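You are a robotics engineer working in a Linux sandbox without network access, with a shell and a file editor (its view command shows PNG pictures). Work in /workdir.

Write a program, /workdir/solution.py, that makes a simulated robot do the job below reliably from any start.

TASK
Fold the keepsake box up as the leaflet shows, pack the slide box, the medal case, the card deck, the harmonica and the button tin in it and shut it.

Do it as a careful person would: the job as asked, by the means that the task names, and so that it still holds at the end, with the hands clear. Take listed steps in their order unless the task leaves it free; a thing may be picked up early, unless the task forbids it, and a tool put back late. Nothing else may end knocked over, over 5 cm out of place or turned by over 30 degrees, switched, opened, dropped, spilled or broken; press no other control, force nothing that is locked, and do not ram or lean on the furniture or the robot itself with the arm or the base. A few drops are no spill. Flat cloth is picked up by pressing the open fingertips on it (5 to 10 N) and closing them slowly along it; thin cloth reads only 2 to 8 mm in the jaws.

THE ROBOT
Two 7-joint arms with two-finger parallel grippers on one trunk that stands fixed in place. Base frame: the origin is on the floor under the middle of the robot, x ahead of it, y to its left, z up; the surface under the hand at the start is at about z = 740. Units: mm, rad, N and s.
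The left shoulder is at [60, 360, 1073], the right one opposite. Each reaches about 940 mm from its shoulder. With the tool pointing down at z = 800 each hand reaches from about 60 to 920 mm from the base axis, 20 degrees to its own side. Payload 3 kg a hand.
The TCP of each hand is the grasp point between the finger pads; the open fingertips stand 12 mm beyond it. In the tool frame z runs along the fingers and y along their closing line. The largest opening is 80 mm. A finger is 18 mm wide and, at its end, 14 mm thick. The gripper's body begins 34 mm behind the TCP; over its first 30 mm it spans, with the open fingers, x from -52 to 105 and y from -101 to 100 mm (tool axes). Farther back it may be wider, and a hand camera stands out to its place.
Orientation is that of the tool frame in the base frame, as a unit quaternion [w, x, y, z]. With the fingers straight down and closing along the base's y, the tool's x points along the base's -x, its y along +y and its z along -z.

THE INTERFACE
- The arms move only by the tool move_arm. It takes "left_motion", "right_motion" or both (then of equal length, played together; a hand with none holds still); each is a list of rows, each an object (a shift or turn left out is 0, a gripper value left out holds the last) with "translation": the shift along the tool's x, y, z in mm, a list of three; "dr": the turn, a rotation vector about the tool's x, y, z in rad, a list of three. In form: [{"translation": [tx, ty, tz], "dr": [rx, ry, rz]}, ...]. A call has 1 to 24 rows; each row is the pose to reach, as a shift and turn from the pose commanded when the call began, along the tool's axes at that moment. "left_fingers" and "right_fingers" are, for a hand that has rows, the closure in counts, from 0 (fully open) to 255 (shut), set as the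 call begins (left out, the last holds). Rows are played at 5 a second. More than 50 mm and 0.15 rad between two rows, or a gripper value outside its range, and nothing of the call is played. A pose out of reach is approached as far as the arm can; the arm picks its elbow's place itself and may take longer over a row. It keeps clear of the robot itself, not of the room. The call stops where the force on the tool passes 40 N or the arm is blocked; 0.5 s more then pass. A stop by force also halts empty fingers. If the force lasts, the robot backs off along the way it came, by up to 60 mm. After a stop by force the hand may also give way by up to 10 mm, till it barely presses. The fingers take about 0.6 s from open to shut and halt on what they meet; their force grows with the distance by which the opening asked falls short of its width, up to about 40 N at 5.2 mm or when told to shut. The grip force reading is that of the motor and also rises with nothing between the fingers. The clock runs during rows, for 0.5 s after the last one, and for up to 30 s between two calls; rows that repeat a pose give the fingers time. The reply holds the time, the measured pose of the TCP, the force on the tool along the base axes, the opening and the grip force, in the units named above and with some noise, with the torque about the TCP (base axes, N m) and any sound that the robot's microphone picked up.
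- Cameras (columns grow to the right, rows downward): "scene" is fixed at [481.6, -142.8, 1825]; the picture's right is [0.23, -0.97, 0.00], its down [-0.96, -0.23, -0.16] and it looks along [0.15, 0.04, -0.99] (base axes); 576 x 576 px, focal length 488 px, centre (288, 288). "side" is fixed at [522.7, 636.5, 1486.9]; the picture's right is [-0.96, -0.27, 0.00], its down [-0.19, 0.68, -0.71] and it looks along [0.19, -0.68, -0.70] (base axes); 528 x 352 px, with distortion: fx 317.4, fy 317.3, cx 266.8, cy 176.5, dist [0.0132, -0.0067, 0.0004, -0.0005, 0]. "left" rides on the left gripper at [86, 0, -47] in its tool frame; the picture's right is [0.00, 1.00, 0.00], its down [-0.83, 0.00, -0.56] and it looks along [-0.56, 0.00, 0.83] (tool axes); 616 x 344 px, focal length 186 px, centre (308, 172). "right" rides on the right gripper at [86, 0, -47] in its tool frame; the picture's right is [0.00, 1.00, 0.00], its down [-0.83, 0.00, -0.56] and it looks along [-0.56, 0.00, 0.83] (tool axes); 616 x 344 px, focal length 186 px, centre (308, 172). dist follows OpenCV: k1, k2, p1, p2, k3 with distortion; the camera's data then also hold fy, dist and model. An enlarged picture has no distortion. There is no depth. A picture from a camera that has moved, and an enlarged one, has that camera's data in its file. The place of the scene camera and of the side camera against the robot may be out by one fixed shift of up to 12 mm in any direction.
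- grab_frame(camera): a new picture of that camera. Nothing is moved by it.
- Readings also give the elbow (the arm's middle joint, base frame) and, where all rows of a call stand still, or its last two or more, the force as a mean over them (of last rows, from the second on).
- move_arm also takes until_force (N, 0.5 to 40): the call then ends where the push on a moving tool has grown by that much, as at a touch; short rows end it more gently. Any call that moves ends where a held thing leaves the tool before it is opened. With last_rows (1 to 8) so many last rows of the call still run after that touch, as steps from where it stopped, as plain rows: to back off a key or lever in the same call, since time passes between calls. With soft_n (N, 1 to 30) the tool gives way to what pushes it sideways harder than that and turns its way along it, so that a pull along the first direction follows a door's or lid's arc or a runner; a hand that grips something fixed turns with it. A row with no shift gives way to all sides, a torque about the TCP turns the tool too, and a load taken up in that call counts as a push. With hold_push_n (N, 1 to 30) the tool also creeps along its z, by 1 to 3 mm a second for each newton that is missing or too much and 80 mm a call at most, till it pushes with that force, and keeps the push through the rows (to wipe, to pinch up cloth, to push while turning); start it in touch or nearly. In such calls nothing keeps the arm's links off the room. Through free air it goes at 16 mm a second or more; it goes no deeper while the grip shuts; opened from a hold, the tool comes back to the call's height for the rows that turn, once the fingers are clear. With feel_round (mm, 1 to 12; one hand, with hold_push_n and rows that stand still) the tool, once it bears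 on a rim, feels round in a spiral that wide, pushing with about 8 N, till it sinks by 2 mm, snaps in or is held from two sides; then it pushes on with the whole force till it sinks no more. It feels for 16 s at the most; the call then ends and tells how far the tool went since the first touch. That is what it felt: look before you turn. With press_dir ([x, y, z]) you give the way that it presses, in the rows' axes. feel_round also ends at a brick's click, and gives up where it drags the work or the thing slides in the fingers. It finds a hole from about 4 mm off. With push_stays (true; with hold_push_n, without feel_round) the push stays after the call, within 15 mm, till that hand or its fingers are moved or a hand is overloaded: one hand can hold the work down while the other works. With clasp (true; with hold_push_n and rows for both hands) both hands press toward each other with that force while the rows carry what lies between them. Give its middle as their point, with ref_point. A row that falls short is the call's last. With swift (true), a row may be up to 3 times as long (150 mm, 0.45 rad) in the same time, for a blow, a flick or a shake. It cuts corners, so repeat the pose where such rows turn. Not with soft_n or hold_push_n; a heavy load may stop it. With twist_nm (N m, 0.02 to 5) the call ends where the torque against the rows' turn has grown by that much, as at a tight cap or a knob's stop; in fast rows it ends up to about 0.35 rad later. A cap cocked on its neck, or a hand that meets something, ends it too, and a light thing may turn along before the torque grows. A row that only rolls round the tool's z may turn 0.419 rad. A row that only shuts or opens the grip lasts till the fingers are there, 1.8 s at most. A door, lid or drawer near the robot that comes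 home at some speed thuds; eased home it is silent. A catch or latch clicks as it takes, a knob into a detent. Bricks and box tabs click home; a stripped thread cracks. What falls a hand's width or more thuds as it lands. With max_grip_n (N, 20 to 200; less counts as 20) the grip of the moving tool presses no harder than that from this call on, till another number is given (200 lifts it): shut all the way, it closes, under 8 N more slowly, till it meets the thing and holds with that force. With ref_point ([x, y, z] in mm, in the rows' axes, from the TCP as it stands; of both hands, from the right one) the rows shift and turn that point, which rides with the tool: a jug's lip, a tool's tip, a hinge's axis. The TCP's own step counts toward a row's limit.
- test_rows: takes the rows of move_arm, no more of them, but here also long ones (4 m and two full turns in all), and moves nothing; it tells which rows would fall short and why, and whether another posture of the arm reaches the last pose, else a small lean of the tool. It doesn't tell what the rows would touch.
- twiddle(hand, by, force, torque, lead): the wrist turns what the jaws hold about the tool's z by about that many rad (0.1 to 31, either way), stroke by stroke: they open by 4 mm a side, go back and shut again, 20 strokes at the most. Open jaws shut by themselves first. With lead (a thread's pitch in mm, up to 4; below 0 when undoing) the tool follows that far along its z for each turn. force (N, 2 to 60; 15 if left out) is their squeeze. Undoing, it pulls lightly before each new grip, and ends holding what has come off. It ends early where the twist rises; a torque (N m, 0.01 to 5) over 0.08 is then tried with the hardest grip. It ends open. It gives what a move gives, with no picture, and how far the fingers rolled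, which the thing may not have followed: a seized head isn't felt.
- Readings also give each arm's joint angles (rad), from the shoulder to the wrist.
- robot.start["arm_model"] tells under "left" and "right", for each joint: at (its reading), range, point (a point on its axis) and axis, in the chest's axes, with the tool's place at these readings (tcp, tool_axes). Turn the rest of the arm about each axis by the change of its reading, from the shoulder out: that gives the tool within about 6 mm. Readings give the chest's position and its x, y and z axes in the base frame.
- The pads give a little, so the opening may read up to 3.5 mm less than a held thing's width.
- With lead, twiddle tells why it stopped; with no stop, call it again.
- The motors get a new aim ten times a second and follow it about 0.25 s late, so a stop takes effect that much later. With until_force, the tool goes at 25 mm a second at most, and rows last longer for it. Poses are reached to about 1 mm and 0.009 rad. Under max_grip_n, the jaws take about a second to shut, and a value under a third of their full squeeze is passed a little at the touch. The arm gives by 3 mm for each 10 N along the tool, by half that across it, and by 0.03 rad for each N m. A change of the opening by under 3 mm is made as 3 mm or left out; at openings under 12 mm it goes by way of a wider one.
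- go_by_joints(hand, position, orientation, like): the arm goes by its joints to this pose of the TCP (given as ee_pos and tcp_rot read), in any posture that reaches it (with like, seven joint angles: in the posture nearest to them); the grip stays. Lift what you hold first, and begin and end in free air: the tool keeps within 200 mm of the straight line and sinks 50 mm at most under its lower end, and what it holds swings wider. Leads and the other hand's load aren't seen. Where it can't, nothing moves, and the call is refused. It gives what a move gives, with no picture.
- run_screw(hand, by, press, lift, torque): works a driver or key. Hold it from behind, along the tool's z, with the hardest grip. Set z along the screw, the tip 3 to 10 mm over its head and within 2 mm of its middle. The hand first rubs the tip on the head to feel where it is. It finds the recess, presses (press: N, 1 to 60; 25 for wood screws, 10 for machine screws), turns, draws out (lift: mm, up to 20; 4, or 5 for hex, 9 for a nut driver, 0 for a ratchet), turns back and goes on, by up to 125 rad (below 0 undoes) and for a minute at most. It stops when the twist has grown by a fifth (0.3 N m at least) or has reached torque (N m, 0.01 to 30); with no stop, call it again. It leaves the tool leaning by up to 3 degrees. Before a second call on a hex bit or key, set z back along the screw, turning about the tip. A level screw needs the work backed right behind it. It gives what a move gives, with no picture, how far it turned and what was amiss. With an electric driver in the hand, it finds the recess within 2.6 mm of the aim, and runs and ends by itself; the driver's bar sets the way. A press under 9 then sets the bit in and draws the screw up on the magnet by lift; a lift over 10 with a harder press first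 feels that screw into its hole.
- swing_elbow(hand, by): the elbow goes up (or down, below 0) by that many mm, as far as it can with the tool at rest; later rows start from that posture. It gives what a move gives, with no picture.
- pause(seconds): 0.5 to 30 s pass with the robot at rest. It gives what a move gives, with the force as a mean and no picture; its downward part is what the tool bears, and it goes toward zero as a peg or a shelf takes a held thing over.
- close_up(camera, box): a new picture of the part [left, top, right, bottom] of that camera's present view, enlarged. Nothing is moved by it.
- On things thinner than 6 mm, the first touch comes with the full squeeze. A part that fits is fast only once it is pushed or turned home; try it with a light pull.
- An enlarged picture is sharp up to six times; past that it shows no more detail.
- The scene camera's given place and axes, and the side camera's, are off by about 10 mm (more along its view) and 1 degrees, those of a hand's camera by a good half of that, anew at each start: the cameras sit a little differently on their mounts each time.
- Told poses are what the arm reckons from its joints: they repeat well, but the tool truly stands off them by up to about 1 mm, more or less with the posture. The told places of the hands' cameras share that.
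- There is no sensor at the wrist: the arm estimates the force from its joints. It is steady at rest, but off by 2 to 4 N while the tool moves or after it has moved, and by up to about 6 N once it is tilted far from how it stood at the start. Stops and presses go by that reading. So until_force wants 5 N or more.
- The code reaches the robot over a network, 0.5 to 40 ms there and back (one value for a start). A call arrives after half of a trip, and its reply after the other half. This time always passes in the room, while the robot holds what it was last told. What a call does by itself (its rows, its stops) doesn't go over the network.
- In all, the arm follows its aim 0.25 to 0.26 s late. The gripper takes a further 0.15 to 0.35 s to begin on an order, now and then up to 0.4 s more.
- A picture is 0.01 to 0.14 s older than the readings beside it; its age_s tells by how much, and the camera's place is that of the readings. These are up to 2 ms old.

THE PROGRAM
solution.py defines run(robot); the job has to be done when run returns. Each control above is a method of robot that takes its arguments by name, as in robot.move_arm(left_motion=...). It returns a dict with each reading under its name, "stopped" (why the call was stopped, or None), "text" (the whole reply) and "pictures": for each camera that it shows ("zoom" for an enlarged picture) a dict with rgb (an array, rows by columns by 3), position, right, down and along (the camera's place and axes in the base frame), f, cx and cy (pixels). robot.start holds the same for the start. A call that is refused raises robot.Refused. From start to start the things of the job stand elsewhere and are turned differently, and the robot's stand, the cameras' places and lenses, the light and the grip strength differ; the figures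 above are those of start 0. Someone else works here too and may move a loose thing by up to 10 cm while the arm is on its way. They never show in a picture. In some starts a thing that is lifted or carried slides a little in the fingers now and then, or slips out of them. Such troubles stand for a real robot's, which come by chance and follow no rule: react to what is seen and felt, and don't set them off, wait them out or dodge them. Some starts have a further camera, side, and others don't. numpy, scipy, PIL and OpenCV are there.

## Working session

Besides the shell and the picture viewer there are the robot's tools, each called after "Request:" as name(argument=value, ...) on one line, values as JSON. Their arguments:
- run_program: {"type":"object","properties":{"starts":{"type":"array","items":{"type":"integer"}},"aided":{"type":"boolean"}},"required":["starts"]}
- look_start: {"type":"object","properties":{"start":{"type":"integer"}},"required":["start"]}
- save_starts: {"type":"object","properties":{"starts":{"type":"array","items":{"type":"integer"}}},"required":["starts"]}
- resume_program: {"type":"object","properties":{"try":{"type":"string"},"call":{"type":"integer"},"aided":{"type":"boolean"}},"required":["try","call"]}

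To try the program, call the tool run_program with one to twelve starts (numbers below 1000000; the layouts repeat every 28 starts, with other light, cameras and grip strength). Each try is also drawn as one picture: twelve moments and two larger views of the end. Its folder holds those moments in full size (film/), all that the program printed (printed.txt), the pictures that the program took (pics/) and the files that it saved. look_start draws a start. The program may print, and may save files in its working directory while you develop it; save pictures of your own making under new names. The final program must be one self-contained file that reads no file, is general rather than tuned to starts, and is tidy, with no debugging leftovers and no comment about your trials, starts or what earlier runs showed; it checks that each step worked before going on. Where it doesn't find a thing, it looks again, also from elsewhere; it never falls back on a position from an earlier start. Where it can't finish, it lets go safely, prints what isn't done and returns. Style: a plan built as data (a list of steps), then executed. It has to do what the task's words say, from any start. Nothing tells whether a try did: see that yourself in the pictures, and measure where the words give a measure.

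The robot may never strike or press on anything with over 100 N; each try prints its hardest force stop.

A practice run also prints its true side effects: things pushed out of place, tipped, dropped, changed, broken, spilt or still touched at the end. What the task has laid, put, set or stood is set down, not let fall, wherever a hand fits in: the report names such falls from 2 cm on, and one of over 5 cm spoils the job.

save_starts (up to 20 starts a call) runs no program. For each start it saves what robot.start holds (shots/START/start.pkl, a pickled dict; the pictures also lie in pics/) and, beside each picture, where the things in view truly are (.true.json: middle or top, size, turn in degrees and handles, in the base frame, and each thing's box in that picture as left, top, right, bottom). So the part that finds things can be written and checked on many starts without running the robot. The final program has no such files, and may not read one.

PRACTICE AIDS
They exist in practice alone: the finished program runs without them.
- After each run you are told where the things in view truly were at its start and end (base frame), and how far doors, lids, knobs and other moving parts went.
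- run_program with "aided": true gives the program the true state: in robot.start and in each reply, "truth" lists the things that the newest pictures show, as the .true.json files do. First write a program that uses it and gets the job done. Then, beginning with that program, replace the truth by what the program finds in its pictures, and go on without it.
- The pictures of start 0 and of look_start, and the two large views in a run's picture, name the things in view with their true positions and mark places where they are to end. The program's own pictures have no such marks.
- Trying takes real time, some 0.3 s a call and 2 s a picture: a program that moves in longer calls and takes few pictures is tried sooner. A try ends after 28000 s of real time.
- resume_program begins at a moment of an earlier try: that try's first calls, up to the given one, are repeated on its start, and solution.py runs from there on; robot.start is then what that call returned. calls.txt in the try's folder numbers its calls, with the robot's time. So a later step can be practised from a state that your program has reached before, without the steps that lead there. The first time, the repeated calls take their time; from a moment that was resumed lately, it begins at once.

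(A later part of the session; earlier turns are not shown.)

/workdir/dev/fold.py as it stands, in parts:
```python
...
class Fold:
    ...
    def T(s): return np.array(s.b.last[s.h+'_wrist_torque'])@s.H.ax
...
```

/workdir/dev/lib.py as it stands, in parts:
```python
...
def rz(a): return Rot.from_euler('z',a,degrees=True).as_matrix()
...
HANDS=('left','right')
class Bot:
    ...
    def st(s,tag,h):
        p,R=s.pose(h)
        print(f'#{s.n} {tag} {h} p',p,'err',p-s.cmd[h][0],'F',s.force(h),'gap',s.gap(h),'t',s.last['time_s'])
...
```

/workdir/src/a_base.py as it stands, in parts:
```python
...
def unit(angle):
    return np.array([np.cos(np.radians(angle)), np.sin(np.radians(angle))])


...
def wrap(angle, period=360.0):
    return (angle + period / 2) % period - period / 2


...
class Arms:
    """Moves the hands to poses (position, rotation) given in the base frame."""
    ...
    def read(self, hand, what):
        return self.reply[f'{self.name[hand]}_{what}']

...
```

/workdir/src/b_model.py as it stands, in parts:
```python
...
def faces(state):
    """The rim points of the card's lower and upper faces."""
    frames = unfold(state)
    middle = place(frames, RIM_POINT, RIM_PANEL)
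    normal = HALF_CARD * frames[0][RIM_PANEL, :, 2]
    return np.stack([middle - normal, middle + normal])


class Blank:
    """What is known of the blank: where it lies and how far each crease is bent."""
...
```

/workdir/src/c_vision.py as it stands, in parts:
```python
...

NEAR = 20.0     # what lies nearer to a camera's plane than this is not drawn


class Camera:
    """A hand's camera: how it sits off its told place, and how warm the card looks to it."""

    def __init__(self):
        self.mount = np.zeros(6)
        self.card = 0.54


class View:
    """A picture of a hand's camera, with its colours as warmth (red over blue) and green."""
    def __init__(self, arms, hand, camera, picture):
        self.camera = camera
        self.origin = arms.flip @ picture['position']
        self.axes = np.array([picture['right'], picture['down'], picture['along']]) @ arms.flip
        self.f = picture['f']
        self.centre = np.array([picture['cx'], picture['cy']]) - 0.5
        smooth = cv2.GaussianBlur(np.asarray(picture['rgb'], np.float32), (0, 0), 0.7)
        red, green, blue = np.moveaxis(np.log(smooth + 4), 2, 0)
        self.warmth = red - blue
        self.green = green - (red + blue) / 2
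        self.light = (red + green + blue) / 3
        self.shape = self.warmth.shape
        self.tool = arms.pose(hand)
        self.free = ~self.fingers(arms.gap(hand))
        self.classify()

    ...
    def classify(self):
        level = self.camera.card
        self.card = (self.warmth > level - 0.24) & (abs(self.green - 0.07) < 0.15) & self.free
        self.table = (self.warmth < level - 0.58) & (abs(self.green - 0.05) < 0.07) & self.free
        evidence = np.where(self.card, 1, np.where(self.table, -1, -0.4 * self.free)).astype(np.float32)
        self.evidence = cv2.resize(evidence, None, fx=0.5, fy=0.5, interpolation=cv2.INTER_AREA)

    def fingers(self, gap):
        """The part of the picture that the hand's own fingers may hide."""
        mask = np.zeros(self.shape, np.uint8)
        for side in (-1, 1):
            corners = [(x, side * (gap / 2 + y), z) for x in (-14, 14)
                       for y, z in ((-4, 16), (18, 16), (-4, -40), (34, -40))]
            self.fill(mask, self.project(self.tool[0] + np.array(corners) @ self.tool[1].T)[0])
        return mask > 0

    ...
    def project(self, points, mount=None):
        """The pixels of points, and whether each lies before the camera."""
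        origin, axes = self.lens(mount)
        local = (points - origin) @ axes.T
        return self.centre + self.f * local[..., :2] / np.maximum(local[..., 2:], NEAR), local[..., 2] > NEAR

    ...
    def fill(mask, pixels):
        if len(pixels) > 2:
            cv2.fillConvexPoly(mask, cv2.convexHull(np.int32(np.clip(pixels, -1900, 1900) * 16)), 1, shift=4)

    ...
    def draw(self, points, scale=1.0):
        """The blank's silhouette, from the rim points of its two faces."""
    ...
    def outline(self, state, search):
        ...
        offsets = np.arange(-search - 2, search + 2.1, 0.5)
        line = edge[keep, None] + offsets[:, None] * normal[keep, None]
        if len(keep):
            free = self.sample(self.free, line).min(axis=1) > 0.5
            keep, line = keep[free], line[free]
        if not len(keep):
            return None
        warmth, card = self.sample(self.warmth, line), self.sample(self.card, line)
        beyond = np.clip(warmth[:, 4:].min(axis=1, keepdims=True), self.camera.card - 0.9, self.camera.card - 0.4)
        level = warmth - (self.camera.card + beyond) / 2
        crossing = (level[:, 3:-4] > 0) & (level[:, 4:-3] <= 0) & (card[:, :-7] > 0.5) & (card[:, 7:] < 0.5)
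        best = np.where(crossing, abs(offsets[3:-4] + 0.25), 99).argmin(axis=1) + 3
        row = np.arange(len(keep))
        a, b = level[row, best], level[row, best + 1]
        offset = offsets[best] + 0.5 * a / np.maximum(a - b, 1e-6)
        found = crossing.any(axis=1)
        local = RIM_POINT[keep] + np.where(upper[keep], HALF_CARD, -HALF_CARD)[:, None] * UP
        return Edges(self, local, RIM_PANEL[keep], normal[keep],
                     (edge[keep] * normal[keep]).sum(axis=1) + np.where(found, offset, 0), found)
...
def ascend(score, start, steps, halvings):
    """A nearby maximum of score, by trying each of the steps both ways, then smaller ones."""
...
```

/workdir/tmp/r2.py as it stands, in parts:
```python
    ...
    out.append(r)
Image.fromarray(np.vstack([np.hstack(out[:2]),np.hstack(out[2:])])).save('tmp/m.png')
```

```bash
cd /workdir; for r in 077 078 079; do echo "== $r"; cut -c1-130 runs/${r}_start10/printed.txt | head -26; done
```

```text
== 077
wall 9.2
CALL 8 630 -189 741 0 0 | walltop=84 innerwall=95 frontwall=90 Rfrontear=90 Rside=89 Lside=89 lidflap=57 Rbackear=86 Lbackear=86
  [short] right [  4.1 -67.1  -3.5] ['right hand out of reach, approached as far as the arm can:row 10 (row 10: the arm would meet
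  [short] right [  4.2 -61.7  66.3] ['right hand out of reach, approached as far as the arm can:row 1 (row 1: the arm would meet t
0.0 [0 1 0] [ 0  0 -1] 630 -189 741 0 0 | lidflap=57 Llidwing=94 lid=1 Rlidwing=92 back=13 Lbackear=86 Rbac
  [short] right [  4.2  -8.  -30.6] ['right hand out of reach, approached as far as the arm can:row 1 (row 1: the arm would meet t
30 [0 1 0] [ 0  0 -1] 630 -189 741 0 0 | lidflap=57 Llidwing=94 lid=1 Rlidwing=92 back=13 Lbackear=86 Rbac
50 [0 1 0] [ 0  0 -1] 630 -189 741 0 0 | lidflap=57 Llidwing=94 lid=1 Rlidwing=92 Lbackear=86 back=13 Rbac
70 [0 2 0] [ 0  0 -1] 630 -189 741 0 0 | lidflap=57 Llidwing=94 Lbackear=86 lid=1 back=13 Rbackear=86 Rlid
88 [ 1  1 -1] [ 0  1 -1] 630 -189 741 0 0 | lidflap=57 Lbackear=86 Lside=89 Rbackear=86 top=84 back=13 Rside=
backed [ 1  2 -2] [-2  2 -2] 630 -189 741 0 0 | back=13 Lbackear=86 Rbackear=86 lid=1 Llidwing=94 Rlidwing=92 Lsi
let go [ 1  2 -2] [-2  1 -2] 630 -189 741 0 0 | back=13 Lbackear=86 Rbackear=86 lid=1 Llidwing=94 Rlidwing=92 Lsi
CALL 21 [0 2 1] [-2  1 -1] 630 -189 741 0 0 | back=13 Lbackear=86 Rbackear=86 lid=1 Llidwing=94 Rlidwing=92 Lsi
  [short] right [-10.3 -20.2  -6.1] ['right hand out of reach, approached as far as the arm can:row 6 (row 6: the arm would meet t
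  [short] right [-10.3 -20.4  63.8] ['right hand out of reach, approached as far as the arm can:row 1 (row 1: the arm would meet t
astride [ 0  1 -1] [-2  1 -1] 630 -189 741 0 0 | back=13 Lbackear=86 Rbackear=86 lid=1 Llidwing=94 Rlidwing=92 Lsi
  [short] right [-10.3  72.4  93.2] ['right hand out of reach, approached as far as the arm can:row 1 (row 1: the arm would meet t
32 [ 0  1 -1] [-2  1 -1] 630 -189 741 0 0 | back=13 Lbackear=86 Rbackear=86 lid=1 Llidwing=94 Rlidwing=92 Lsi
CALL 26 [0 0 0] [-2  1 -1] 630 -189 741 0 0 | back=11 Lbackear=86 Rbackear=86 lid=0 Lside=89 Rside=89 Llidwing=
68 [0 1 0] [-2  0 -1] 630 -189 741 0 0 | back=11 top=84 Lbackear=86 Rbackear=86 inner=95 front=90 Rfrontea
(70, 62) [0 0 0] [-2  0 -1] 630 -189 741 0 0 | back=11 Lbackear=86 top=84 Rbackear=86 inner=95 front=90 Rfrontea
(70, 46) [ 2  1 -1] [-2  0 -1] 630 -189 741 0 0 | back=11 Lbackear=86 Rbackear=86 top=84 inner=95 front=90 Rfrontea
(75, 46) [1 2 0] [-2  0 -1] 630 -189 741 0 0 | back=11 top=84 Lbackear=86 Rbackear=86 inner=95 front=90 Rfrontea
(79, 47) [0 1 0] [-2  0 -1] 630 -189 741 0 0 | back=11 top=84 inner=95 Lbackear=86 front=90 Rbackear=86 Rfrontea
(82, 47) [0 0 0] [-1  0 -2] 630 -189 741 0 0 | back=11 top=84 inner=95 front=90 Lbackear=86 Rbackear=86 Rfrontea
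(83.5, 48) [ 0  1 -1] [-1  0 -2] 630 -189 741 0 0 | back=11 top=84 inner=95 front=90 Lbackear=86 Rbackear=86 Rfrontea
== 078
CALL 1 630 -189 741 0 0 | walltop=84 innerwall=95 frontwall=90 Rfrontear=90 Rside=89 Lside=89 lidflap=57 Rbackear=86 Lbackear=86
3.0 [ 1 -1 -1] [ 0  0 -1] 630 -187 741 0 0 | lidflap=70 lid=2 Llidwing=94 Rlidwing=92 back=14 Lbackear=86 Rbac
30 [0 1 0] [ 0  0 -1] 630 -186 742 0 0 | lidflap=56 lid=8 Llidwing=94 Rlidwing=92 back=33 Lbackear=86 Rbac
50 [-1  1 -2] [ 0  0 -1] 630 -185 742 0 0 | lidflap=50 lid=12 Llidwing=94 Rlidwing=92 back=49 Lbackear=86 Rba
70 [ 0  1 -2] [-1  0 -1] 630 -184 743 0 1 | lidflap=44 lid=12 Llidwing=94 Rlidwing=92 back=69 Lbackear=88 Rba
88 [ 2  2 -2] [-1  1 -1] 631 -189 744 0 1 | lidflap=41 lid=12 Llidwing=94 Rlidwing=92 back=86 Lbackear=89 Lsi
backed [ 1  3 -4] [-3  0 -1] 631 -192 744 0 1 | lidflap=42 Llidwing=94 lid=10 Lbackear=89 back=87 Lside=89 Rbacke
let go [ 1  2 -2] [-3  1 -1] 631 -192 741 0 0 | lidflap=43 Llidwing=94 lid=9 Lbackear=89 back=86 Lside=89 Rbackea
CALL 14 [ 1  3 -1] [-3  1 -1] 631 -192 741 0 0 | Llidwing=94 lidflap=43 lid=9 Lbackear=89 back=86 Lside=89 Rbackea
astride [-1  2 -1] [-3  1  0] 631 -192 741 0 0 | lidflap=43 Llidwing=94 lid=9 Lbackear=89 back=86 Rlidwing=92 Lsid
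32 [ 3  2 -1] [-3  1 -1] 631 -192 741 0 0 | lidflap=43 Lbackear=90 Llidwing=94 lid=28 back=90 Rlidwing=92 Lsi
CALL 19 [ 2  2 -1] [-2  1 -1] 631 -192 741 0 0 | lidflap=43 back=90 Rbackear=90 Lbackear=90 lid=28 Rlidwing=92 Rsi
68 [ 0  1 -1] [-2  0 -1] 631 -192 741 0 0 | lidflap=43 back=90 Rbackear=90 top=84 lid=65 inner=95 front=90 Rf
(70, 62) [-1 -3  5] [-1  2 -2] 631 -192 741 0 0 | back=85 lidflap=38 Rbackear=89 top=84 lid=70 Lbackear=89 inner=95
(70, 46) [-1 -9 10] [-2  6 -2] 632 -189 741 0 0 | back=84 lidflap=40 Rbackear=89 top=84 lid=69 Lbackear=89 Rlidwing
(75, 46) [ 0 -9 10] [-2  6 -2] 632 -189 741 0 0 | back=85 lidflap=41 Rbackear=89 top=84 inner=95 lid=74 front=90 Rf
(79, 47) [ 0 -8  9] [-2  8 -2] 632 -188 741 0 0 | back=86 lidflap=40 Rbackear=89 top=84 inner=95 front=90 Rfrontear
(82, 47) [ 0 -7  8] [-2  7 -2] 632 -188 741 0 0 | back=86 lidflap=40 Rbackear=89 top=84 inner=95 front=90 Rfrontear
(83.5, 48) [-1 -7  8] [-1  8 -2] 632 -187 741 0 0 | back=86 lidflap=39 Rbackear=89 top=84 inner=95 front=90 Rfrontear
open [ 0 -3  6] [-1  7 -2] 632 -187 741 0 0 | back=87 lidflap=35 top=84 Rbackear=89 inner=95 front=90 Rfrontear
CALL 29 [1 0 0] [-1  2  0] 631 -189 741 0 0 | back=89 lidflap=34 Rbackear=90 top=84 lid=68 inner=95 Lbackear=90
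80 [  0 -10   3] [ 1 10 -3] 608 -176 741 -5 0 | lidflap=-84 Rbackear=89 top=84 back=87 inner=95 front=90 Rfronte
70 [  0 -16   4] [ 0 13 -3] 608 -175 741 -4 0 | lidflap=-90 Rbackear=89 top=84 back=87 inner=95 front=90 Rfronte
64 [ -1 -16   3] [ 1 14 -2] 607 -175 741 -4 0 | lidflap=-92 Rbackear=89 top=84 back=87 inner=95 front=90 Rfronte
59 [ -1 -15   1] [ 0 14 -2] 607 -174 741 -4 0 | lidflap=-93 top=84 Rbackear=89 inner=95 back=87 front=90 Rfronte
56 [ -1 -14   1] [ 0 14 -2] 607 -174 741 -4 0 | lidflap=-94 top=84 Rbackear=90 inner=95 front=90 back=88 Rfronte
== 079
73 [-1  0 -1] [-2  0 -2] 631 -192 741 0 0 | lidflap=43 back=90 Rbackear=90 top=84 inner=95 Lbackear=90 front=
(73, 15, 67) [-2  0 -3] [-2  1 -2] 631 -192 741 0 0 | back=90 lidflap=43 Rbackear=90 top=84 lid=71 inner=95 Lbackear=90
(73, 35, 65) [ 1  0 -2] [-2  1 -1] 631 -192 741 0 0 | back=90 lidflap=43 Rbackear=90 top=84 lid=71 inner=95 front=90 Lb
(73, 55, 62) [0 1 0] [-2  1 -1] 631 -192 741 0 0 | back=90 lidflap=56 Rbackear=90 top=84 lid=72 inner=95 front=90 Rl
(73, 75, 57) [0 1 0] [-2  1 -1] 631 -192 741 0 0 | back=86 lidflap=65 Rbackear=89 top=84 lid=76 inner=95 front=90 Lb
(73, 92, 51) [-1  0  0] [-2  2 -2] 631 -191 741 0 0 | back=86 lidflap=81 Rbackear=89 top=84 lid=76 inner=95 front=90 Rl
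(74, 108, 46) [ 1 -1  2] [-2  2 -1] 631 -191 741 0 0 | back=86 lidflap=95 Rbackear=89 top=84 inner=95 lid=77 front=90 Rl
(78, 106, 46) [1 0 0] [-2  2 -1] 631 -191 741 0 0 | back=86 lidflap=96 Rbackear=89 top=84 inner=95 front=90 lid=81 Rl
(81, 104, 47) [-1  0  1] [-2  2 -1] 631 -190 741 0 0 | back=87 lidflap=94 Rbackear=89 top=84 inner=95 front=90 lid=83 Rl
(83, 101, 48) [-1  0  0] [-2  2 -1] 631 -190 741 0 0 | back=87 lidflap=92 top=84 Rbackear=89 inner=95 front=90 lid=85 Rl
open [-1  2  0] [-2  2 -1] 631 -190 741 0 0 | back=87 lidflap=91 top=84 Rbackear=89 inner=95 front=90 lid=85 Lb
CALL 14 [ 0  2 -2] [-2  1 -1] 631 -191 741 0 0 | back=87 Rbackear=89 lidflap=91 top=84 inner=95 front=90 Lbackear=
80 [-1  1  0] [-2  1 -1] 631 -191 741 0 0 | back=87 lidflap=91 Rbackear=89 top=84 inner=95 lid=85 front=90 Lb
70 [-2  1 -1] [-2  0 -1] 631 -191 741 0 0 | back=87 lidflap=90 top=84 Rbackear=89 inner=95 front=90 lid=88 Lb
64 [0 0 1] [-2  1 -1] 631 -191 741 0 0 | back=87 top=84 lidflap=89 Rbackear=89 inner=95 front=90 lid=90 Lb
59 [0 0 1] [-2  1 -1] 631 -191 741 0 0 | back=87 top=84 lidflap=88 Rbackear=89 inner=95 front=90 lid=91 Lb
56 [0 0 1] [-2  1 -2] 631 -191 741 0 0 | back=88 top=84 lidflap=88 Rbackear=90 inner=95 front=90 lid=92 Lb
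54 [-1  0  1] [-2  0 -2] 631 -191 741 0 0 | back=88 top=84 lidflap=87 Rbackear=90 inner=95 front=90 lid=92 Lb
52.5 [0 0 1] [-2  0 -1] 631 -191 741 0 0 | back=88 top=84 lidflap=87 Rbackear=90 inner=95 front=90 lid=93 Lb
51 [0 0 1] [-2  1 -1] 631 -191 741 0 0 | back=88 top=84 lidflap=86 inner=95 Rbackear=90 front=90 lid=94 Lb
up [-1  2 -3] [-2  0 -1] 631 -191 741 0 0 | back=88 Rbackear=90 Lbackear=90 lid=94 Rlidwing=92 Rside=90 top=8
clear [-1  2 -2] [-1 -1 -1] 631 -191 741 0 0 | top=84 lid=94 inner=95 lidflap=86 front=90 Llidwing=94 Rlidwing=9
end [-1  2 -2] [-1 -1 -1] 631 -191 741 0 0 | top=84 lid=94 inner=95 lidflap=86 front=90 Llidwing=94 Rlidwing=9
```

```bash
cd /workdir/src; python3 - <<'E'
s=open('c_vision.py').read()
s=s.replace('''    """A hand's camera: how it sits off its told place, and how warm the card looks to it."""

    def __init__(self):
        self.mount = np.zeros(6)
        self.card = 0.54
''','''    """A hand's camera: how it sits off its told place, and its colour cast."""

    def __init__(self):
        self.mount = np.zeros(6)
        self.cast = np.zeros(2)
''')
s=s.replace('''NEAR = 20.0     # what lies nearer to a camera's plane than this is not drawn
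''','''NEAR = 20.0                          # what lies nearer to a camera's plane than this is not drawn
CARD_WARMTH, CARD_GREEN = 0.54, 0.07    # the colour of card
''')
s=s.replace('''        self.warmth = red - blue
        self.green = green - (red + blue) / 2
        self.light = (red + green + blue) / 3
        self.shape = self.warmth.shape
''','''        self.hues = red - blue, green - (red + blue) / 2
        self.shape = red.shape
''')
s=s.replace('''        level = self.camera.card
        self.card = (self.warmth > level - 0.24) & (abs(self.green - 0.07) < 0.15) & self.free
        self.table = (self.warmth < level - 0.58) & (abs(self.green - 0.05) < 0.07) & self.free
''','''        self.warmth, self.green = (hue - np.float32(cast) for hue, cast in zip(self.hues, self.camera.cast))
        self.card = (self.warmth > 0.3) & (abs(self.green - CARD_GREEN) < 0.15) & self.free
        self.table = (self.warmth < -0.04) & (self.green > -0.015) & (self.green < 0.14) & self.free
''')
s=s.replace('''    def fingers(self, gap):''','''    def balance(self, state):
        """Take the camera's colour cast from the card of the blank."""
        on_blank = (self.draw(faces(state)) > 0) & self.card
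        if on_blank.sum() > 500:
            self.camera.cast = np.array([np.median(hue[on_blank]) for hue in self.hues]) - [CARD_WARMTH, CARD_GREEN]
            self.classify()

    def fingers(self, gap):''')
s=s.replace('''        beyond = np.clip(warmth[:, 4:].min(axis=1, keepdims=True), self.camera.card - 0.9, self.camera.card - 0.4)
        level = warmth - (self.camera.card + beyond) / 2
''','''        level = warmth - (CARD_WARMTH + np.clip(warmth[:, 4:].min(axis=1, keepdims=True), -0.35, 0.15)) / 2
''')
open('c_vision.py','w').write(s)
E
cat > d_things.py <<'E'
# ----------------------------------------------------------------------------- the keepsakes

Thing = namedtuple('Thing', 'length width height spot')     # spot: x, y and yaw in the box
THINGS = {
    'medal case': Thing(70, 44, 20, (43, 42, 90)),
    'harmonica': Thing(100, 27, 19, (-35, 69, 0)),
    'slide box': Thing(75, 54, 21, (38, -39, 90)),
    'card deck': Thing(88, 56, 18, (-39, -35, 0)),
    'button tin': Thing(50, 50, 20, (-41, 24, 90)),
}
COLOURS = {
    'medal case': lambda warmth, green: (warmth < -0.1) & (green + 0.12 * warmth < -0.06),
    'slide box': lambda warmth, green: (warmth > 0.55) & (green > 0.23),
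    'card deck': lambda warmth, green: (warmth > 0.45) & (green < -0.17),
    'button tin': lambda warmth, green: (warmth < 0.45) & (green > 0.19),
}


def is_round(name):
    return THINGS[name].length == THINGS[name].width


def radius(name):
    thing = THINGS[name]
    return thing.width / 2 if is_round(name) else float(np.hypot(thing.length, thing.width)) / 2


def body(name, pose, floor=0.0, margin=0.0):
    """The corners of a keepsake that lies at pose (x, y, yaw), floor above the table."""
    thing = THINGS[name]
    half = np.array([thing.length, thing.width]) / 2 + margin
    if is_round(name):
        ring = [unit(angle) * half for angle in range(0, 360, 20)]
    else:
        ring = [half * signs for signs in ((1, 1), (-1, 1), (-1, -1), (1, -1))]
    corners = np.array([(x, y, z) for z in (0, thing.height) for x, y in ring])
    return corners @ rz(pose[2]).T + [pose[0], pose[1], TABLE + floor]


def colour_of(view, name):
    """The pixels that have the keepsake's colour. The harmonica's are those that no other thing has."""
    if name in COLOURS:
        return COLOURS[name](view.warmth, view.green) & view.free
    taken = view.card | view.table
    for other in COLOURS:
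        taken = taken | (cv2.dilate(np.uint8(colour_of(view, other)), np.ones((5, 5))) > 0)
    return ~taken & view.free


def fit_thing(view, name, colour, start, floor):
    """The pose near start at which the keepsake's silhouette covers its colour, and how well."""
    plain = (view.card | view.table) & ~colour
    evidence = np.where(colour, 1, np.where(plain, -1, 0.3 * view.free)).astype(np.float32)
    centre = view.project(np.array([*start, TABLE + floor + 10]))[0]
    span = abs(view.project(body('button tin', (*start, 0), floor, radius(name) + 10))[0] - centre).max(axis=0)
    low = np.int32(np.clip(centre - span, 0, None))
    window = np.s_[low[1]:max(int(centre[1] + span[1]), 0), low[0]:max(int(centre[0] + span[0]), 0)]
    evidence = evidence[window]
    if not evidence.size:
        return None, 0.0

    def mask(pose, margin=0.0):
        drawn = np.zeros(evidence.shape, np.uint8)
        view.fill(drawn, view.project(body(name, pose, floor, margin))[0] - low)
        return drawn

    def score(pose):
        return float((evidence * mask(pose)).sum())

    steps = np.diag([6.0, 6.0, 12.0])[:2 if is_round(name) else 3]
    trials = [ascend(score, np.array([*start, yaw]), steps, 1) for yaw in (0, 45, 90, 135)[:1 if is_round(name) else 4]]
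    pose, top = ascend(score, max(trials, key=lambda trial: trial[1])[0], steps / 2, 3)
    ring = (mask(pose, 16) > 0) & (mask(pose, 6) == 0)
    area = cv2.contourArea(cv2.convexHull(np.float32(view.project(body(name, pose, floor))[0])))
    if area < 60 or not ring.any():
        return None, 0.0
    return pose, top / area - float(colour[window][ring].mean())


def find_thing(view, name, allowed, floor=0.0):
    """The keepsake's pose in the view, among the places that allowed accepts, and how well it fits."""
    thing = THINGS[name]
    colour = colour_of(view, name)
    blobs = cv2.morphologyEx(np.uint8(colour), cv2.MORPH_OPEN, np.ones((2, 2) if name in COLOURS else (4, 4)))
    blobs = cv2.morphologyEx(blobs, cv2.MORPH_CLOSE, np.ones((7, 7)))
    starts = []
    for contour in cv2.findContours(blobs, cv2.RETR_LIST, cv2.CHAIN_APPROX_NONE)[0]:
        ground = view.ground(cv2.convexHull(contour)[:, 0].astype(float), floor + thing.height / 2)[:, :2]
        size = cv2.contourArea(np.float32(ground)) / (thing.length * thing.width)
        middle = (ground.min(axis=0) + ground.max(axis=0)) / 2
        if 0.2 < size < 5 and allowed(middle):
            starts.append((abs(np.log(size / 1.5)), middle))
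    fits = [fit_thing(view, name, colour, middle, floor) for _, middle in sorted(starts, key=lambda s: s[0])[:5]]
    return max(fits, key=lambda fit: fit[1], default=(None, 0.0))


E
cd /workdir; cat > tmp/v1.py <<'E'
import json,pickle,time,sys
for f in ('a_base','b_model','c_vision','d_things'): exec(open(f'/workdir/src/{f}.py').read())
np.set_printoptions(precision=0,suppress=True,linewidth=200)
class R: pass
for s in list(range(14))+list(range(28,42)):
    r=R(); r.start=st=pickle.load(open(f'shots/{s}/start.pkl','rb')); T={}
    for c in ('scene','left','right'):
        for t in json.load(open(f'shots/{s}/pics/000_{c}.true.json'))['things']: T[t['name']]=t
    A=Arms(r); V=[View(A,h,Camera(),st['pictures'][h]) for h in HANDS]
    t=T['keepsake box']; state=Blank().state; state[:3]=*t['centre'][:2],t['yaw']
    for v in V: v.balance(state)
    t0=time.process_time(); out=[]
    for n in THINGS:
        o=[]
        for v in V:
            p,q=find_thing(v,n,lambda m:420<m[0]<1020 and abs(m[1])<680); t=T[n]
            if p is None: o.append('--'); continue
            e=np.linalg.norm(p[:2]-t['centre'][:2]); ya=0 if is_round(n) else wrap(p[2]-t['yaw'],180)
            o.append(f'{q:.1f}'+('X' if e>30 else f'/{ya:.0f}' if abs(ya)>5 else ''))
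        out.append(n[:4]+' '+' '.join(f'{x:7s}' for x in o))
    print(f'{s:2d}','|'.join(out),round(time.process_time()-t0,1))
E
python3 tmp/v1.py; python3 -c "
import json;print([t['name'] for t in json.load(open('/workdir/shots/3/pics/000_scene.true.json'))['things']])"
```

```text
 0 meda 0.5/89  0.5    |harm 0.0/10  0.6    |slid 0.7     --     |card 0.6     0.8    |butt 0.7     0.6     0.2
 1 meda 0.6     0.5/9  |harm 0.3     --     |slid 0.6     0.6    |card 0.9     0.4/6  |butt 0.7     0.7     0.2
 2 meda 0.7     0.6/11 |harm 0.5X    0.8X   |slid 0.8     0.2/83 |card --      0.9    |butt 0.8     0.9     0.3
 3 meda 0.7     --     |harm --      0.6X   |slid 0.9     --     |card --      0.7    |butt 0.9     0.7     0.1
 4 meda 0.6     0.5/19 |harm 0.4X    0.3    |slid 0.7     --     |card --      0.8    |butt 0.6     0.8     0.4
 5 meda 0.6     0.5/-8 |harm 0.4X    0.8X   |slid 0.8     --     |card 0.9     0.8    |butt 0.8     0.7     0.4
 6 meda --      0.6/8  |harm 0.0X    0.2/-22|slid 0.7     --     |card 0.5     0.8    |butt 0.8     0.9     0.2
 7 meda 0.4     0.6/8  |harm 0.3X    0.2/-12|slid 0.8     --     |card --      0.9    |butt 0.9     0.9     0.2
 8 meda 0.6/6   --     |harm 0.1X    0.2    |slid 0.7     0.6/6  |card --      0.8    |butt --      0.9     0.1
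 9 meda 0.5/6   0.5/12 |harm 0.8X    0.9X   |slid 0.7     0.7    |card --      0.8    |butt 0.9     0.9     0.3
10 meda 0.6     0.5/-17|harm 0.5X    0.5    |slid 0.8     --     |card --      0.9    |butt 0.8     0.9     0.2
11 meda 0.5     0.5/18 |harm 0.4X    0.7    |slid 0.6     0.6    |card 0.8     0.8    |butt 0.7     0.8     0.2
12 meda 0.6     --     |harm 0.3     0.6    |slid 0.7     --     |card 0.2     0.8    |butt 0.7     0.8     0.2
13 meda 0.6     0.1    |harm 0.4X    0.5    |slid 0.8     --     |card --      0.8    |butt 0.4X    0.9     0.2
28 meda 0.6/-10 0.5/-6 |harm 0.2     0.5    |slid 0.7     0.1X   |card 0.4     1.0    |butt 0.8     0.8     0.2
29 meda 0.4     0.5/20 |harm 0.4/6   0.6    |slid 0.5/-10 0.6    |card 0.8     0.8    |butt 0.6     0.8     0.3
30 meda --      0.6/8  |harm 0.2X    0.3    |slid 0.6     0.4X   |card 0.9     0.8    |butt 0.8     0.8     0.2
31 meda 0.6     --     |harm 0.5X    0.6    |slid 0.9     --     |card --      0.8    |butt 1.0X    0.9     0.2
32 meda 0.5     0.7/10 |harm 0.5X    0.4    |slid 0.7     --     |card 0.3     0.8    |butt 0.8     0.9     0.2
33 meda 0.5/6   0.5/-18|harm 0.4X    0.7X   |slid 0.8     0.7    |card --      0.8    |butt --      0.8     0.3
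34 meda 0.4     0.5/6  |harm 0.1     0.6X   |slid 0.7     --     |card 0.5     0.8    |butt 0.7     0.7     0.3
35 meda 0.5     0.2/-7 |harm 0.5X    0.5    |slid 0.7     --     |card --      0.8    |butt 0.9     0.7     0.2
36 meda 0.5     --     |harm 0.2     0.2/7  |slid 0.4     0.6/8  |card --      0.8    |butt 0.3     0.9     0.2
37 meda 0.7/5   0.7/12 |harm 0.5X    0.6    |slid 0.8     --     |card --      0.8    |butt 0.9     0.8     0.2
38 meda 0.6/10  --     |harm 0.5     0.6    |slid 0.8     --     |card --      0.9    |butt 0.7     0.9     0.2
39 meda 0.5     --     |harm 0.4X    0.3    |slid 0.7     0.6    |card 0.8     0.8    |butt 0.7     0.9     0.2
40 meda 0.8     0.7    |harm 0.5     0.6    |slid 0.8     --     |card --      0.9    |butt 0.8     0.8     0.2
41 meda 0.5/-9  --     |harm 0.4X    0.4    |slid 0.7     --     |card 0.6     0.8    |butt 0.6     0.8     0.2
['keepsake box', 'slide box', 'keepsake box inside', 'medal case', 'card deck', 'harmonica', 'button tin', 'keepsake box left front ear', 'keepsake box inner wall', 'keepsake box wall top', 'keepsake box front wall', 'keepsake box left lid wing', 'keepsake box left side', 'keepsake box lid', 'keepsake box left back ear', 'keepsake box lid flap']
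```

```bash
cd /workdir; cat > tmp/v2.py <<'E'
import json,pickle,time,sys
for f in ('a_base','b_model','c_vision','d_things'): exec(open(f'/workdir/src/{f}.py').read())
class R: pass
tiles=[];n='harmonica'
for s in list(range(14))+list(range(28,42)):
    r=R(); r.start=st=pickle.load(open(f'shots/{s}/start.pkl','rb')); T={}
    for c in ('scene','left','right'):
        for t in json.load(open(f'shots/{s}/pics/000_{c}.true.json'))['things']: T[t['name']]=t
    A=Arms(r); v=View(A,'right',Camera(),st['pictures']['right'])
    t=T['keepsake box']; state=Blank().state; state[:3]=*t['centre'][:2],t['yaw']; v.balance(state)
    p,q=find_thing(v,n,lambda m:420<m[0]<1020 and abs(m[1])<680)
    im=st['pictures']['right']['rgb']; cl=np.zeros_like(im); cl[v.table]=(0,0,160); cl[v.card]=(160,110,0); cl[colour_of(v,n)]=255
    def crop(im,P):
        u=np.int32(v.project(np.array(P,float))[0])+100; return cv2.resize(cv2.copyMakeBorder(im,100,100,100,100,0)[u[1]-30:u[1]+30,u[0]-33:u[0]+33],None,fx=2,fy=2,interpolation=cv2.INTER_NEAREST)
    t=np.hstack([crop(im,T[n]['centre']),crop(cl,T[n]['centre']),crop(im,[*p[:2],750]) if p is not None and np.linalg.norm(p[:2]-T[n]['centre'][:2])>30 else np.zeros((120,132,3),np.uint8)]).copy()
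    cv2.putText(t,f'{s} {q:.1f}',(2,12),0,0.45,(255,255,0)); tiles.append(t)
cv2.imwrite('tmp/m.png',np.vstack([np.hstack(tiles[i:i+4]) for i in range(0,28,4)])[...,::-1])
E
python3 tmp/v2.py
```

```text
(no output)
```

View /workdir/tmp/m.png

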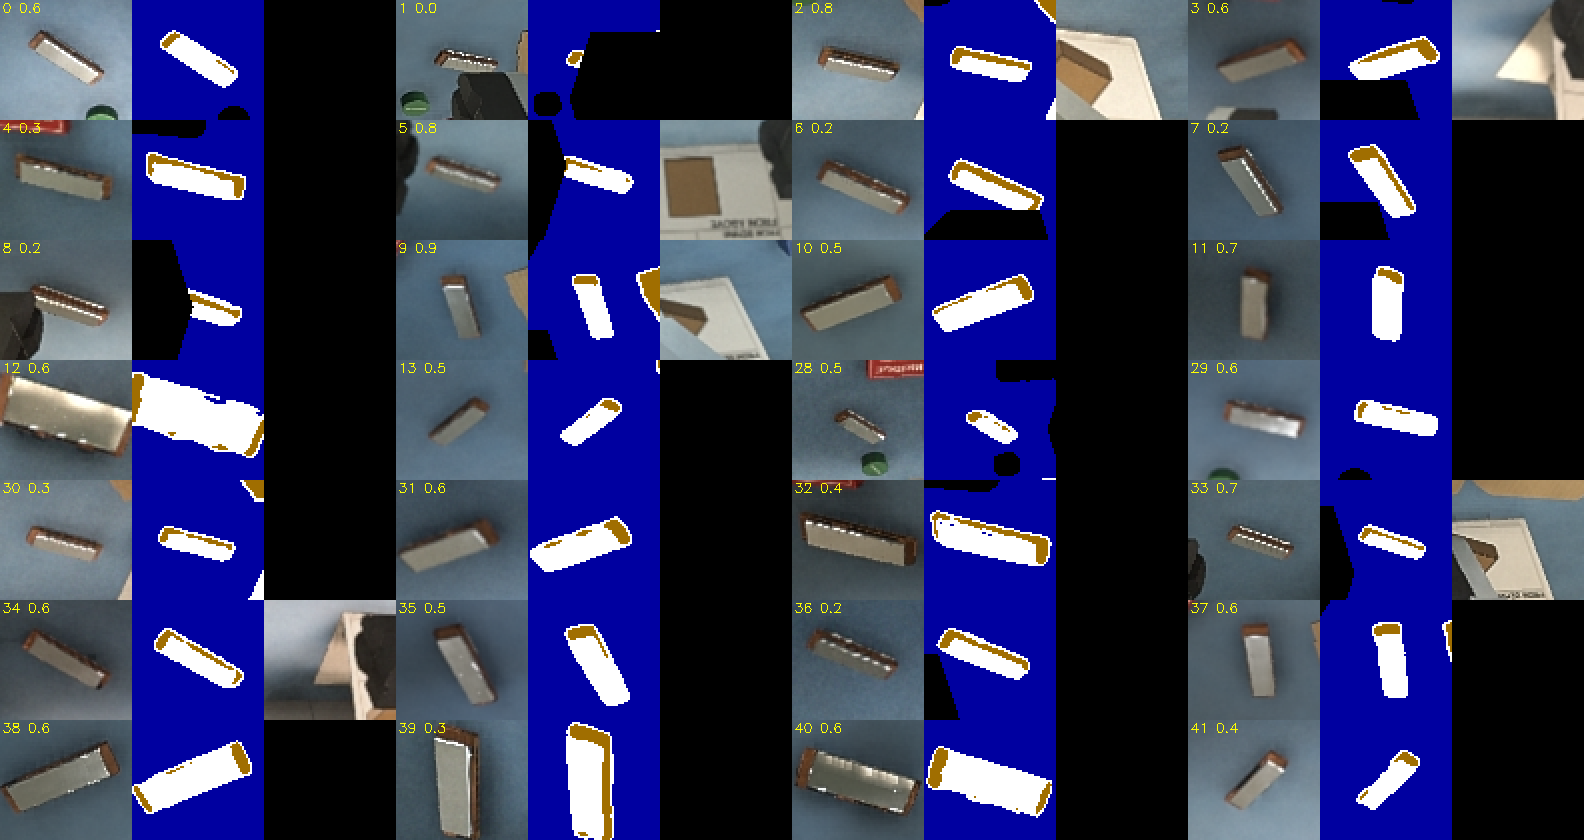

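```bash
cd /workdir/src; python3 - <<'E'
s=open('c_vision.py').read()
s=s.replace("(abs(self.green - CARD_GREEN) < 0.15)","(self.green > -0.02) & (self.green < 0.22)")
open('c_vision.py','w').write(s)
s=open('d_things.py').read()
a=s.index('def colour_of'); 
s=s[:a]+'''def colour_of(view, name, plain):
    """The pixels that have the keepsake's colour. The harmonica's are those that no other thing has."""
    if name in COLOURS:
        return COLOURS[name](view.warmth, view.green) & view.free
    for other in COLOURS:
        patches = cv2.morphologyEx(np.uint8(colour_of(view, other, plain)), cv2.MORPH_OPEN, np.ones((4, 4)))
        plain = plain | (cv2.dilate(cv2.morphologyEx(patches, cv2.MORPH_CLOSE, np.ones((11, 11))), np.ones((5, 5))) > 0)
    return ~plain & view.free


def fit_thing(view, name, colour, plain, start, floor):
    """The pose near start at which the keepsake's silhouette covers its colour, and how well."""
    around = view.project(body('button tin', (*start, 0), floor, radius(name) + 10))[0]
    low, high = np.int32(np.clip([around.min(axis=0), around.max(axis=0)], 0, None))
    window = np.s_[low[1]:high[1], low[0]:high[0]]
    colour, plain, free = colour[window], plain[window], view.free[window]
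    if not colour.size:
        return None, 0.0
    evidence = np.where(colour, 1, np.where(plain, -1, 0.3 * free)).astype(np.float32)

    def mask(pose, margin=0.0):
        drawn = np.zeros(evidence.shape, np.uint8)
        view.fill(drawn, view.project(body(name, pose, floor, margin))[0] - low)
        return drawn

    def score(pose):
        return float((evidence * mask(pose)).sum())

    steps, yaws = (np.diag([6.0, 6.0, 0])[:2], [0]) if is_round(name) else (np.diag([6.0, 6.0, 12.0]), [0, 45, 90, 135])
    trials = [ascend(score, np.array([*start, yaw]), steps, 1) for yaw in yaws]
    pose, top = ascend(score, max(trials, key=lambda trial: trial[1])[0], steps / 2, 3)
    ring = (mask(pose, 20) > 0) & (mask(pose, 7) == 0) & free
    area = cv2.contourArea(cv2.convexHull(np.float32(view.project(body(name, pose, floor))[0])))
    if area < 60 or not ring.any():
        return None, 0.0
    return pose, top / area - 2 * float(colour[ring].mean())


def find_thing(view, name, state, allowed, floor=0.0):
    """The keepsake's pose in the view, among the places that allowed accepts, and how well it fits."""
    thing = THINGS[name]
    plain = view.table | (view.card & (cv2.dilate(view.draw(faces(state)), np.ones((9, 9))) > 0))
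    colour = colour_of(view, name, plain)
    blobs = cv2.morphologyEx(np.uint8(colour), cv2.MORPH_OPEN, np.ones((2, 2) if name in COLOURS else (4, 4)))
    blobs = cv2.morphologyEx(blobs, cv2.MORPH_CLOSE, np.ones((7, 7) if name in COLOURS else (3, 3)))
    starts = []
    for contour in cv2.findContours(blobs, cv2.RETR_LIST, cv2.CHAIN_APPROX_NONE)[0]:
        ground = view.ground(cv2.convexHull(contour)[:, 0].astype(float), floor + thing.height / 2)[:, :2]
        size = cv2.contourArea(np.float32(ground)) / (thing.length * thing.width)
        middle = (ground.min(axis=0) + ground.max(axis=0)) / 2
        if 0.2 < size < 5 and allowed(middle):
            starts.append((abs(np.log(size / 1.5)), middle))
    starts.sort(key=lambda start: start[0])
    fits = [fit_thing(view, name, colour, plain, middle, floor) for _, middle in starts[:5]]
    return max(fits, key=lambda fit: fit[1], default=(None, 0.0))


'''
open('d_things.py','w').write(s)
E
cd ..; sed -i 's/find_thing(v,n,lambda/find_thing(v,n,state,lambda/' tmp/v1.py; python3 tmp/v1.py | cut -c1-115
```

```text
 0 meda 0.5/89  0.5    |harm 0.5     0.8    |slid 0.9     --     |card 0.7     0.9    |butt 0.7     0.6     0.2
 1 meda 0.6     0.5/9  |harm 0.6     0.2/-29|slid 0.9/-6  0.8    |card 0.9     0.4/6  |butt 0.7     0.7     0.2
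 2 meda 0.7     0.6/11 |harm 0.5X    0.7    |slid 1.0     0.2    |card --      0.9    |butt 0.8     0.9     0.3
 3 meda 0.7     --     |harm 0.2X    0.8    |slid 1.0     --     |card --      0.8    |butt 0.9     0.7     0.2
 4 meda 0.6     0.5/19 |harm 0.2X    0.8    |slid 0.9     --     |card --      0.9    |butt 0.6     0.8     0.2
 5 meda 0.6     0.5/-8 |harm 0.6     0.6    |slid 0.9     --     |card 0.9     0.8    |butt 0.8     0.7     0.2
 6 meda --      0.6/8  |harm 0.6     0.8    |slid 0.9     --     |card 0.6     0.9    |butt 0.8     0.9     0.2
 7 meda 0.4     0.6/8  |harm 0.3X    0.7    |slid 0.9     --     |card --      0.9    |butt 0.9     0.9     0.2
 8 meda 0.6/6   --     |harm 0.7X    0.5    |slid 0.8     0.8    |card --      0.9    |butt --      0.9     0.2
 9 meda 0.5/6   0.5/12 |harm 0.7     0.7    |slid 0.9     0.9    |card --      0.9    |butt 0.9     0.9     0.2
10 meda 0.6     0.5/-17|harm 0.8     0.8    |slid 0.9     --     |card --      0.9    |butt 0.8     0.9     0.1
11 meda 0.5     0.5/18 |harm 0.6/-7  0.8    |slid 0.9     0.8    |card 0.8     0.8    |butt 0.7     0.8     0.1
12 meda 0.6     --     |harm 0.6     0.9    |slid 0.9     --     |card 0.2     0.9    |butt 0.7     0.8     0.1
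13 meda 0.6     0.1    |harm 0.5     0.6    |slid 0.9     --     |card --      0.8    |butt 0.4X    0.9     0.1
28 meda 0.6/-10 0.5/-6 |harm 0.8     0.8    |slid 0.9     0.2X   |card 0.4     1.0    |butt 0.8     0.8     0.1
29 meda 0.4     0.5/20 |harm 0.5/6   0.7    |slid 0.8     0.8    |card 0.8     0.8    |butt 0.6     0.8     0.1
30 meda --      0.6/8  |harm 0.3     0.6/-6 |slid 0.8     0.5    |card 0.9     0.9    |butt 0.8     0.8     0.1
31 meda 0.6     --     |harm 1.0X    0.9    |slid 1.0     --     |card --      0.9    |butt 1.0X    0.9     0.2
32 meda 0.5     0.7/10 |harm 0.6     0.8    |slid 0.8     --     |card 0.3     0.9    |butt 0.8     0.9     0.2
33 meda 0.5/6   0.5/-18|harm 0.5     0.7X   |slid 0.9     0.8    |card --      0.9    |butt --      0.8     0.2
34 meda 0.4     0.5/6  |harm 0.6     0.8    |slid 0.8     --     |card 0.6     0.9    |butt 0.7     0.7     0.2
35 meda 0.5     0.2/-7 |harm 0.9     0.7    |slid 0.9     --     |card --      0.9    |butt 0.9     0.7     0.2
36 meda 0.5     --     |harm 0.6     0.6    |slid 0.5     0.8    |card --      0.9    |butt 0.3     0.9     0.2
37 meda 0.7/5   0.7/12 |harm 0.7     0.8    |slid 1.0     --     |card --      0.9    |butt 0.9     0.8     0.3
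38 meda 0.6/10  --     |harm 0.8     0.8    |slid 0.9     --     |card --      0.9    |butt 0.7     0.9     0.2
39 meda 0.5     --     |harm --      0.8    |slid 0.9     0.7    |card 0.8     0.9    |butt 0.7     0.9     0.2
40 meda 0.8     0.7    |harm 0.7     1.0    |slid 0.9     --     |card --      0.9    |butt 0.8     0.8     0.2
41 meda 0.5/-9  --     |harm 0.4     0.6    |slid 0.8     --     |card 0.6     0.8    |butt 0.6     0.8     0.2
```

```bash
cd /workdir/src; python3 - <<'E'
s=open('d_things.py').read()
s=s.replace("    return pose, top / area - 2 * float(colour[ring].mean())","    return pose, top / area - float(colour[ring].mean()) - float((~plain[ring]).mean())")
s=s.replace("    starts = []\n","    colour = colour | (blobs > 0)\n    starts = []\n")
open('d_things.py','w').write(s)
E
cd ..; sed -i "s/('X' if e>30/(f'X{p[0]:.0f},{p[1]:.0f}' if e>30/" tmp/v1.py; python3 tmp/v1.py | cut -c1-135
```

```text
 0 meda 0.7     0.7    |harm 0.6     0.8    |slid 0.9     --     |card 0.7     1.0    |butt 0.7     0.8     0.2
 1 meda 0.8     0.6/-6 |harm 0.7     0.2/-17|slid 0.9/-6  0.9    |card 1.0     0.3/6  |butt 0.8     0.9     0.2
 2 meda 0.9     0.8/10 |harm 0.5X435,-194 0.8    |slid 1.0     0.2    |card --      1.0    |butt 0.9     1.0     0.3
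 3 meda 0.9     --     |harm 0.1X704,-342 0.8    |slid 0.9     --     |card --      0.9    |butt 1.0     0.8     0.2
 4 meda 0.7     0.7/7  |harm 0.3X445,-53 0.9    |slid 0.9     --     |card --      1.0    |butt 0.6     0.9     0.2
 5 meda 0.8     0.6/-8 |harm 0.7     0.7    |slid 0.9     --     |card 1.0     0.9    |butt 0.9     0.8     0.2
 6 meda --      0.8    |harm 0.7     0.9    |slid 0.9     --     |card 0.6     1.0    |butt 0.9     1.0     0.2
 7 meda 0.5     0.8/6  |harm 0.4X965,-85 0.8    |slid 1.0     --     |card --      1.0    |butt 1.0     1.0     0.1
 8 meda 0.8/6   --     |harm 0.8X809,-427 0.6    |slid 0.9     0.8    |card --      1.0    |butt --      1.0     0.2
 9 meda 0.8     0.6/16 |harm 0.7     0.8    |slid 0.9     0.9    |card --      1.0    |butt 1.0     1.0     0.2
10 meda 0.8     0.6/-17|harm 0.8     0.9    |slid 0.9     --     |card --      1.0    |butt 1.0     1.0     0.1
11 meda 0.7     0.6/17 |harm 0.6/-7  1.0    |slid 0.9     0.9    |card 0.9     0.9    |butt 0.8     0.9     0.2
12 meda 0.8     --     |harm 0.7     0.9    |slid 0.9     --     |card 0.2/-90 1.0    |butt 0.8     0.9     0.2
13 meda 0.8     0.1    |harm 0.6     0.8    |slid 1.0     --     |card --      1.0    |butt 0.4X784,-428 1.0     0.2
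28 meda 0.8/-10 0.6    |harm 0.8     1.0    |slid 0.9     0.2X629,376|card 0.5     1.1    |butt 0.9     1.0     0.2
29 meda 0.6     0.7    |harm 0.6     0.8    |slid 0.8     0.9    |card 0.9     0.9    |butt 0.7     0.9     0.2
30 meda --      0.8/8  |harm 0.3/-12 0.8/-6 |slid 0.8     0.5    |card 1.0     1.0    |butt 0.9     0.9     0.2
31 meda 0.9     --     |harm 1.0X745,-370 1.0    |slid 1.0     --     |card --      1.0    |butt 1.1X873,-193 1.0     0.2
32 meda 0.7     0.9/10 |harm 0.7     0.9    |slid 0.9     --     |card 0.3     1.0    |butt 0.8     0.9     0.1
33 meda 0.7/6   0.6/-14|harm 0.7     0.8    |slid 0.9     0.9    |card --      1.0    |butt --      0.9     0.1
34 meda 0.5     0.7/10 |harm 0.7     0.8    |slid 0.9     --     |card 0.6     1.0    |butt 0.8     0.8     0.2
35 meda 0.7     0.2    |harm 0.9     0.8    |slid 0.9     --     |card --      0.9    |butt 1.0     0.8     0.2
36 meda 0.7     --     |harm 0.7     0.7    |slid 0.5     0.8    |card --      1.0    |butt 0.4     1.0     0.2
37 meda 1.0     0.8X797,306|harm 0.7     0.9    |slid 1.0     --     |card --      1.0    |butt 1.0     0.9     0.2
38 meda 0.8/6   --     |harm 0.8     0.9    |slid 0.9     --     |card --      1.0    |butt 0.8     1.0     0.1
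39 meda 0.7     --     |harm --      0.9    |slid 0.9     0.7    |card 0.9     1.0    |butt 0.8     1.0     0.2
40 meda 0.9     0.9    |harm 0.8     1.0    |slid 1.0     --     |card --      1.0    |butt 0.9     1.0     0.2
41 meda 0.7/-6  --     |harm 0.5     0.8    |slid 0.9     --     |card 0.7     0.9    |butt 0.7     0.9     0.2
```

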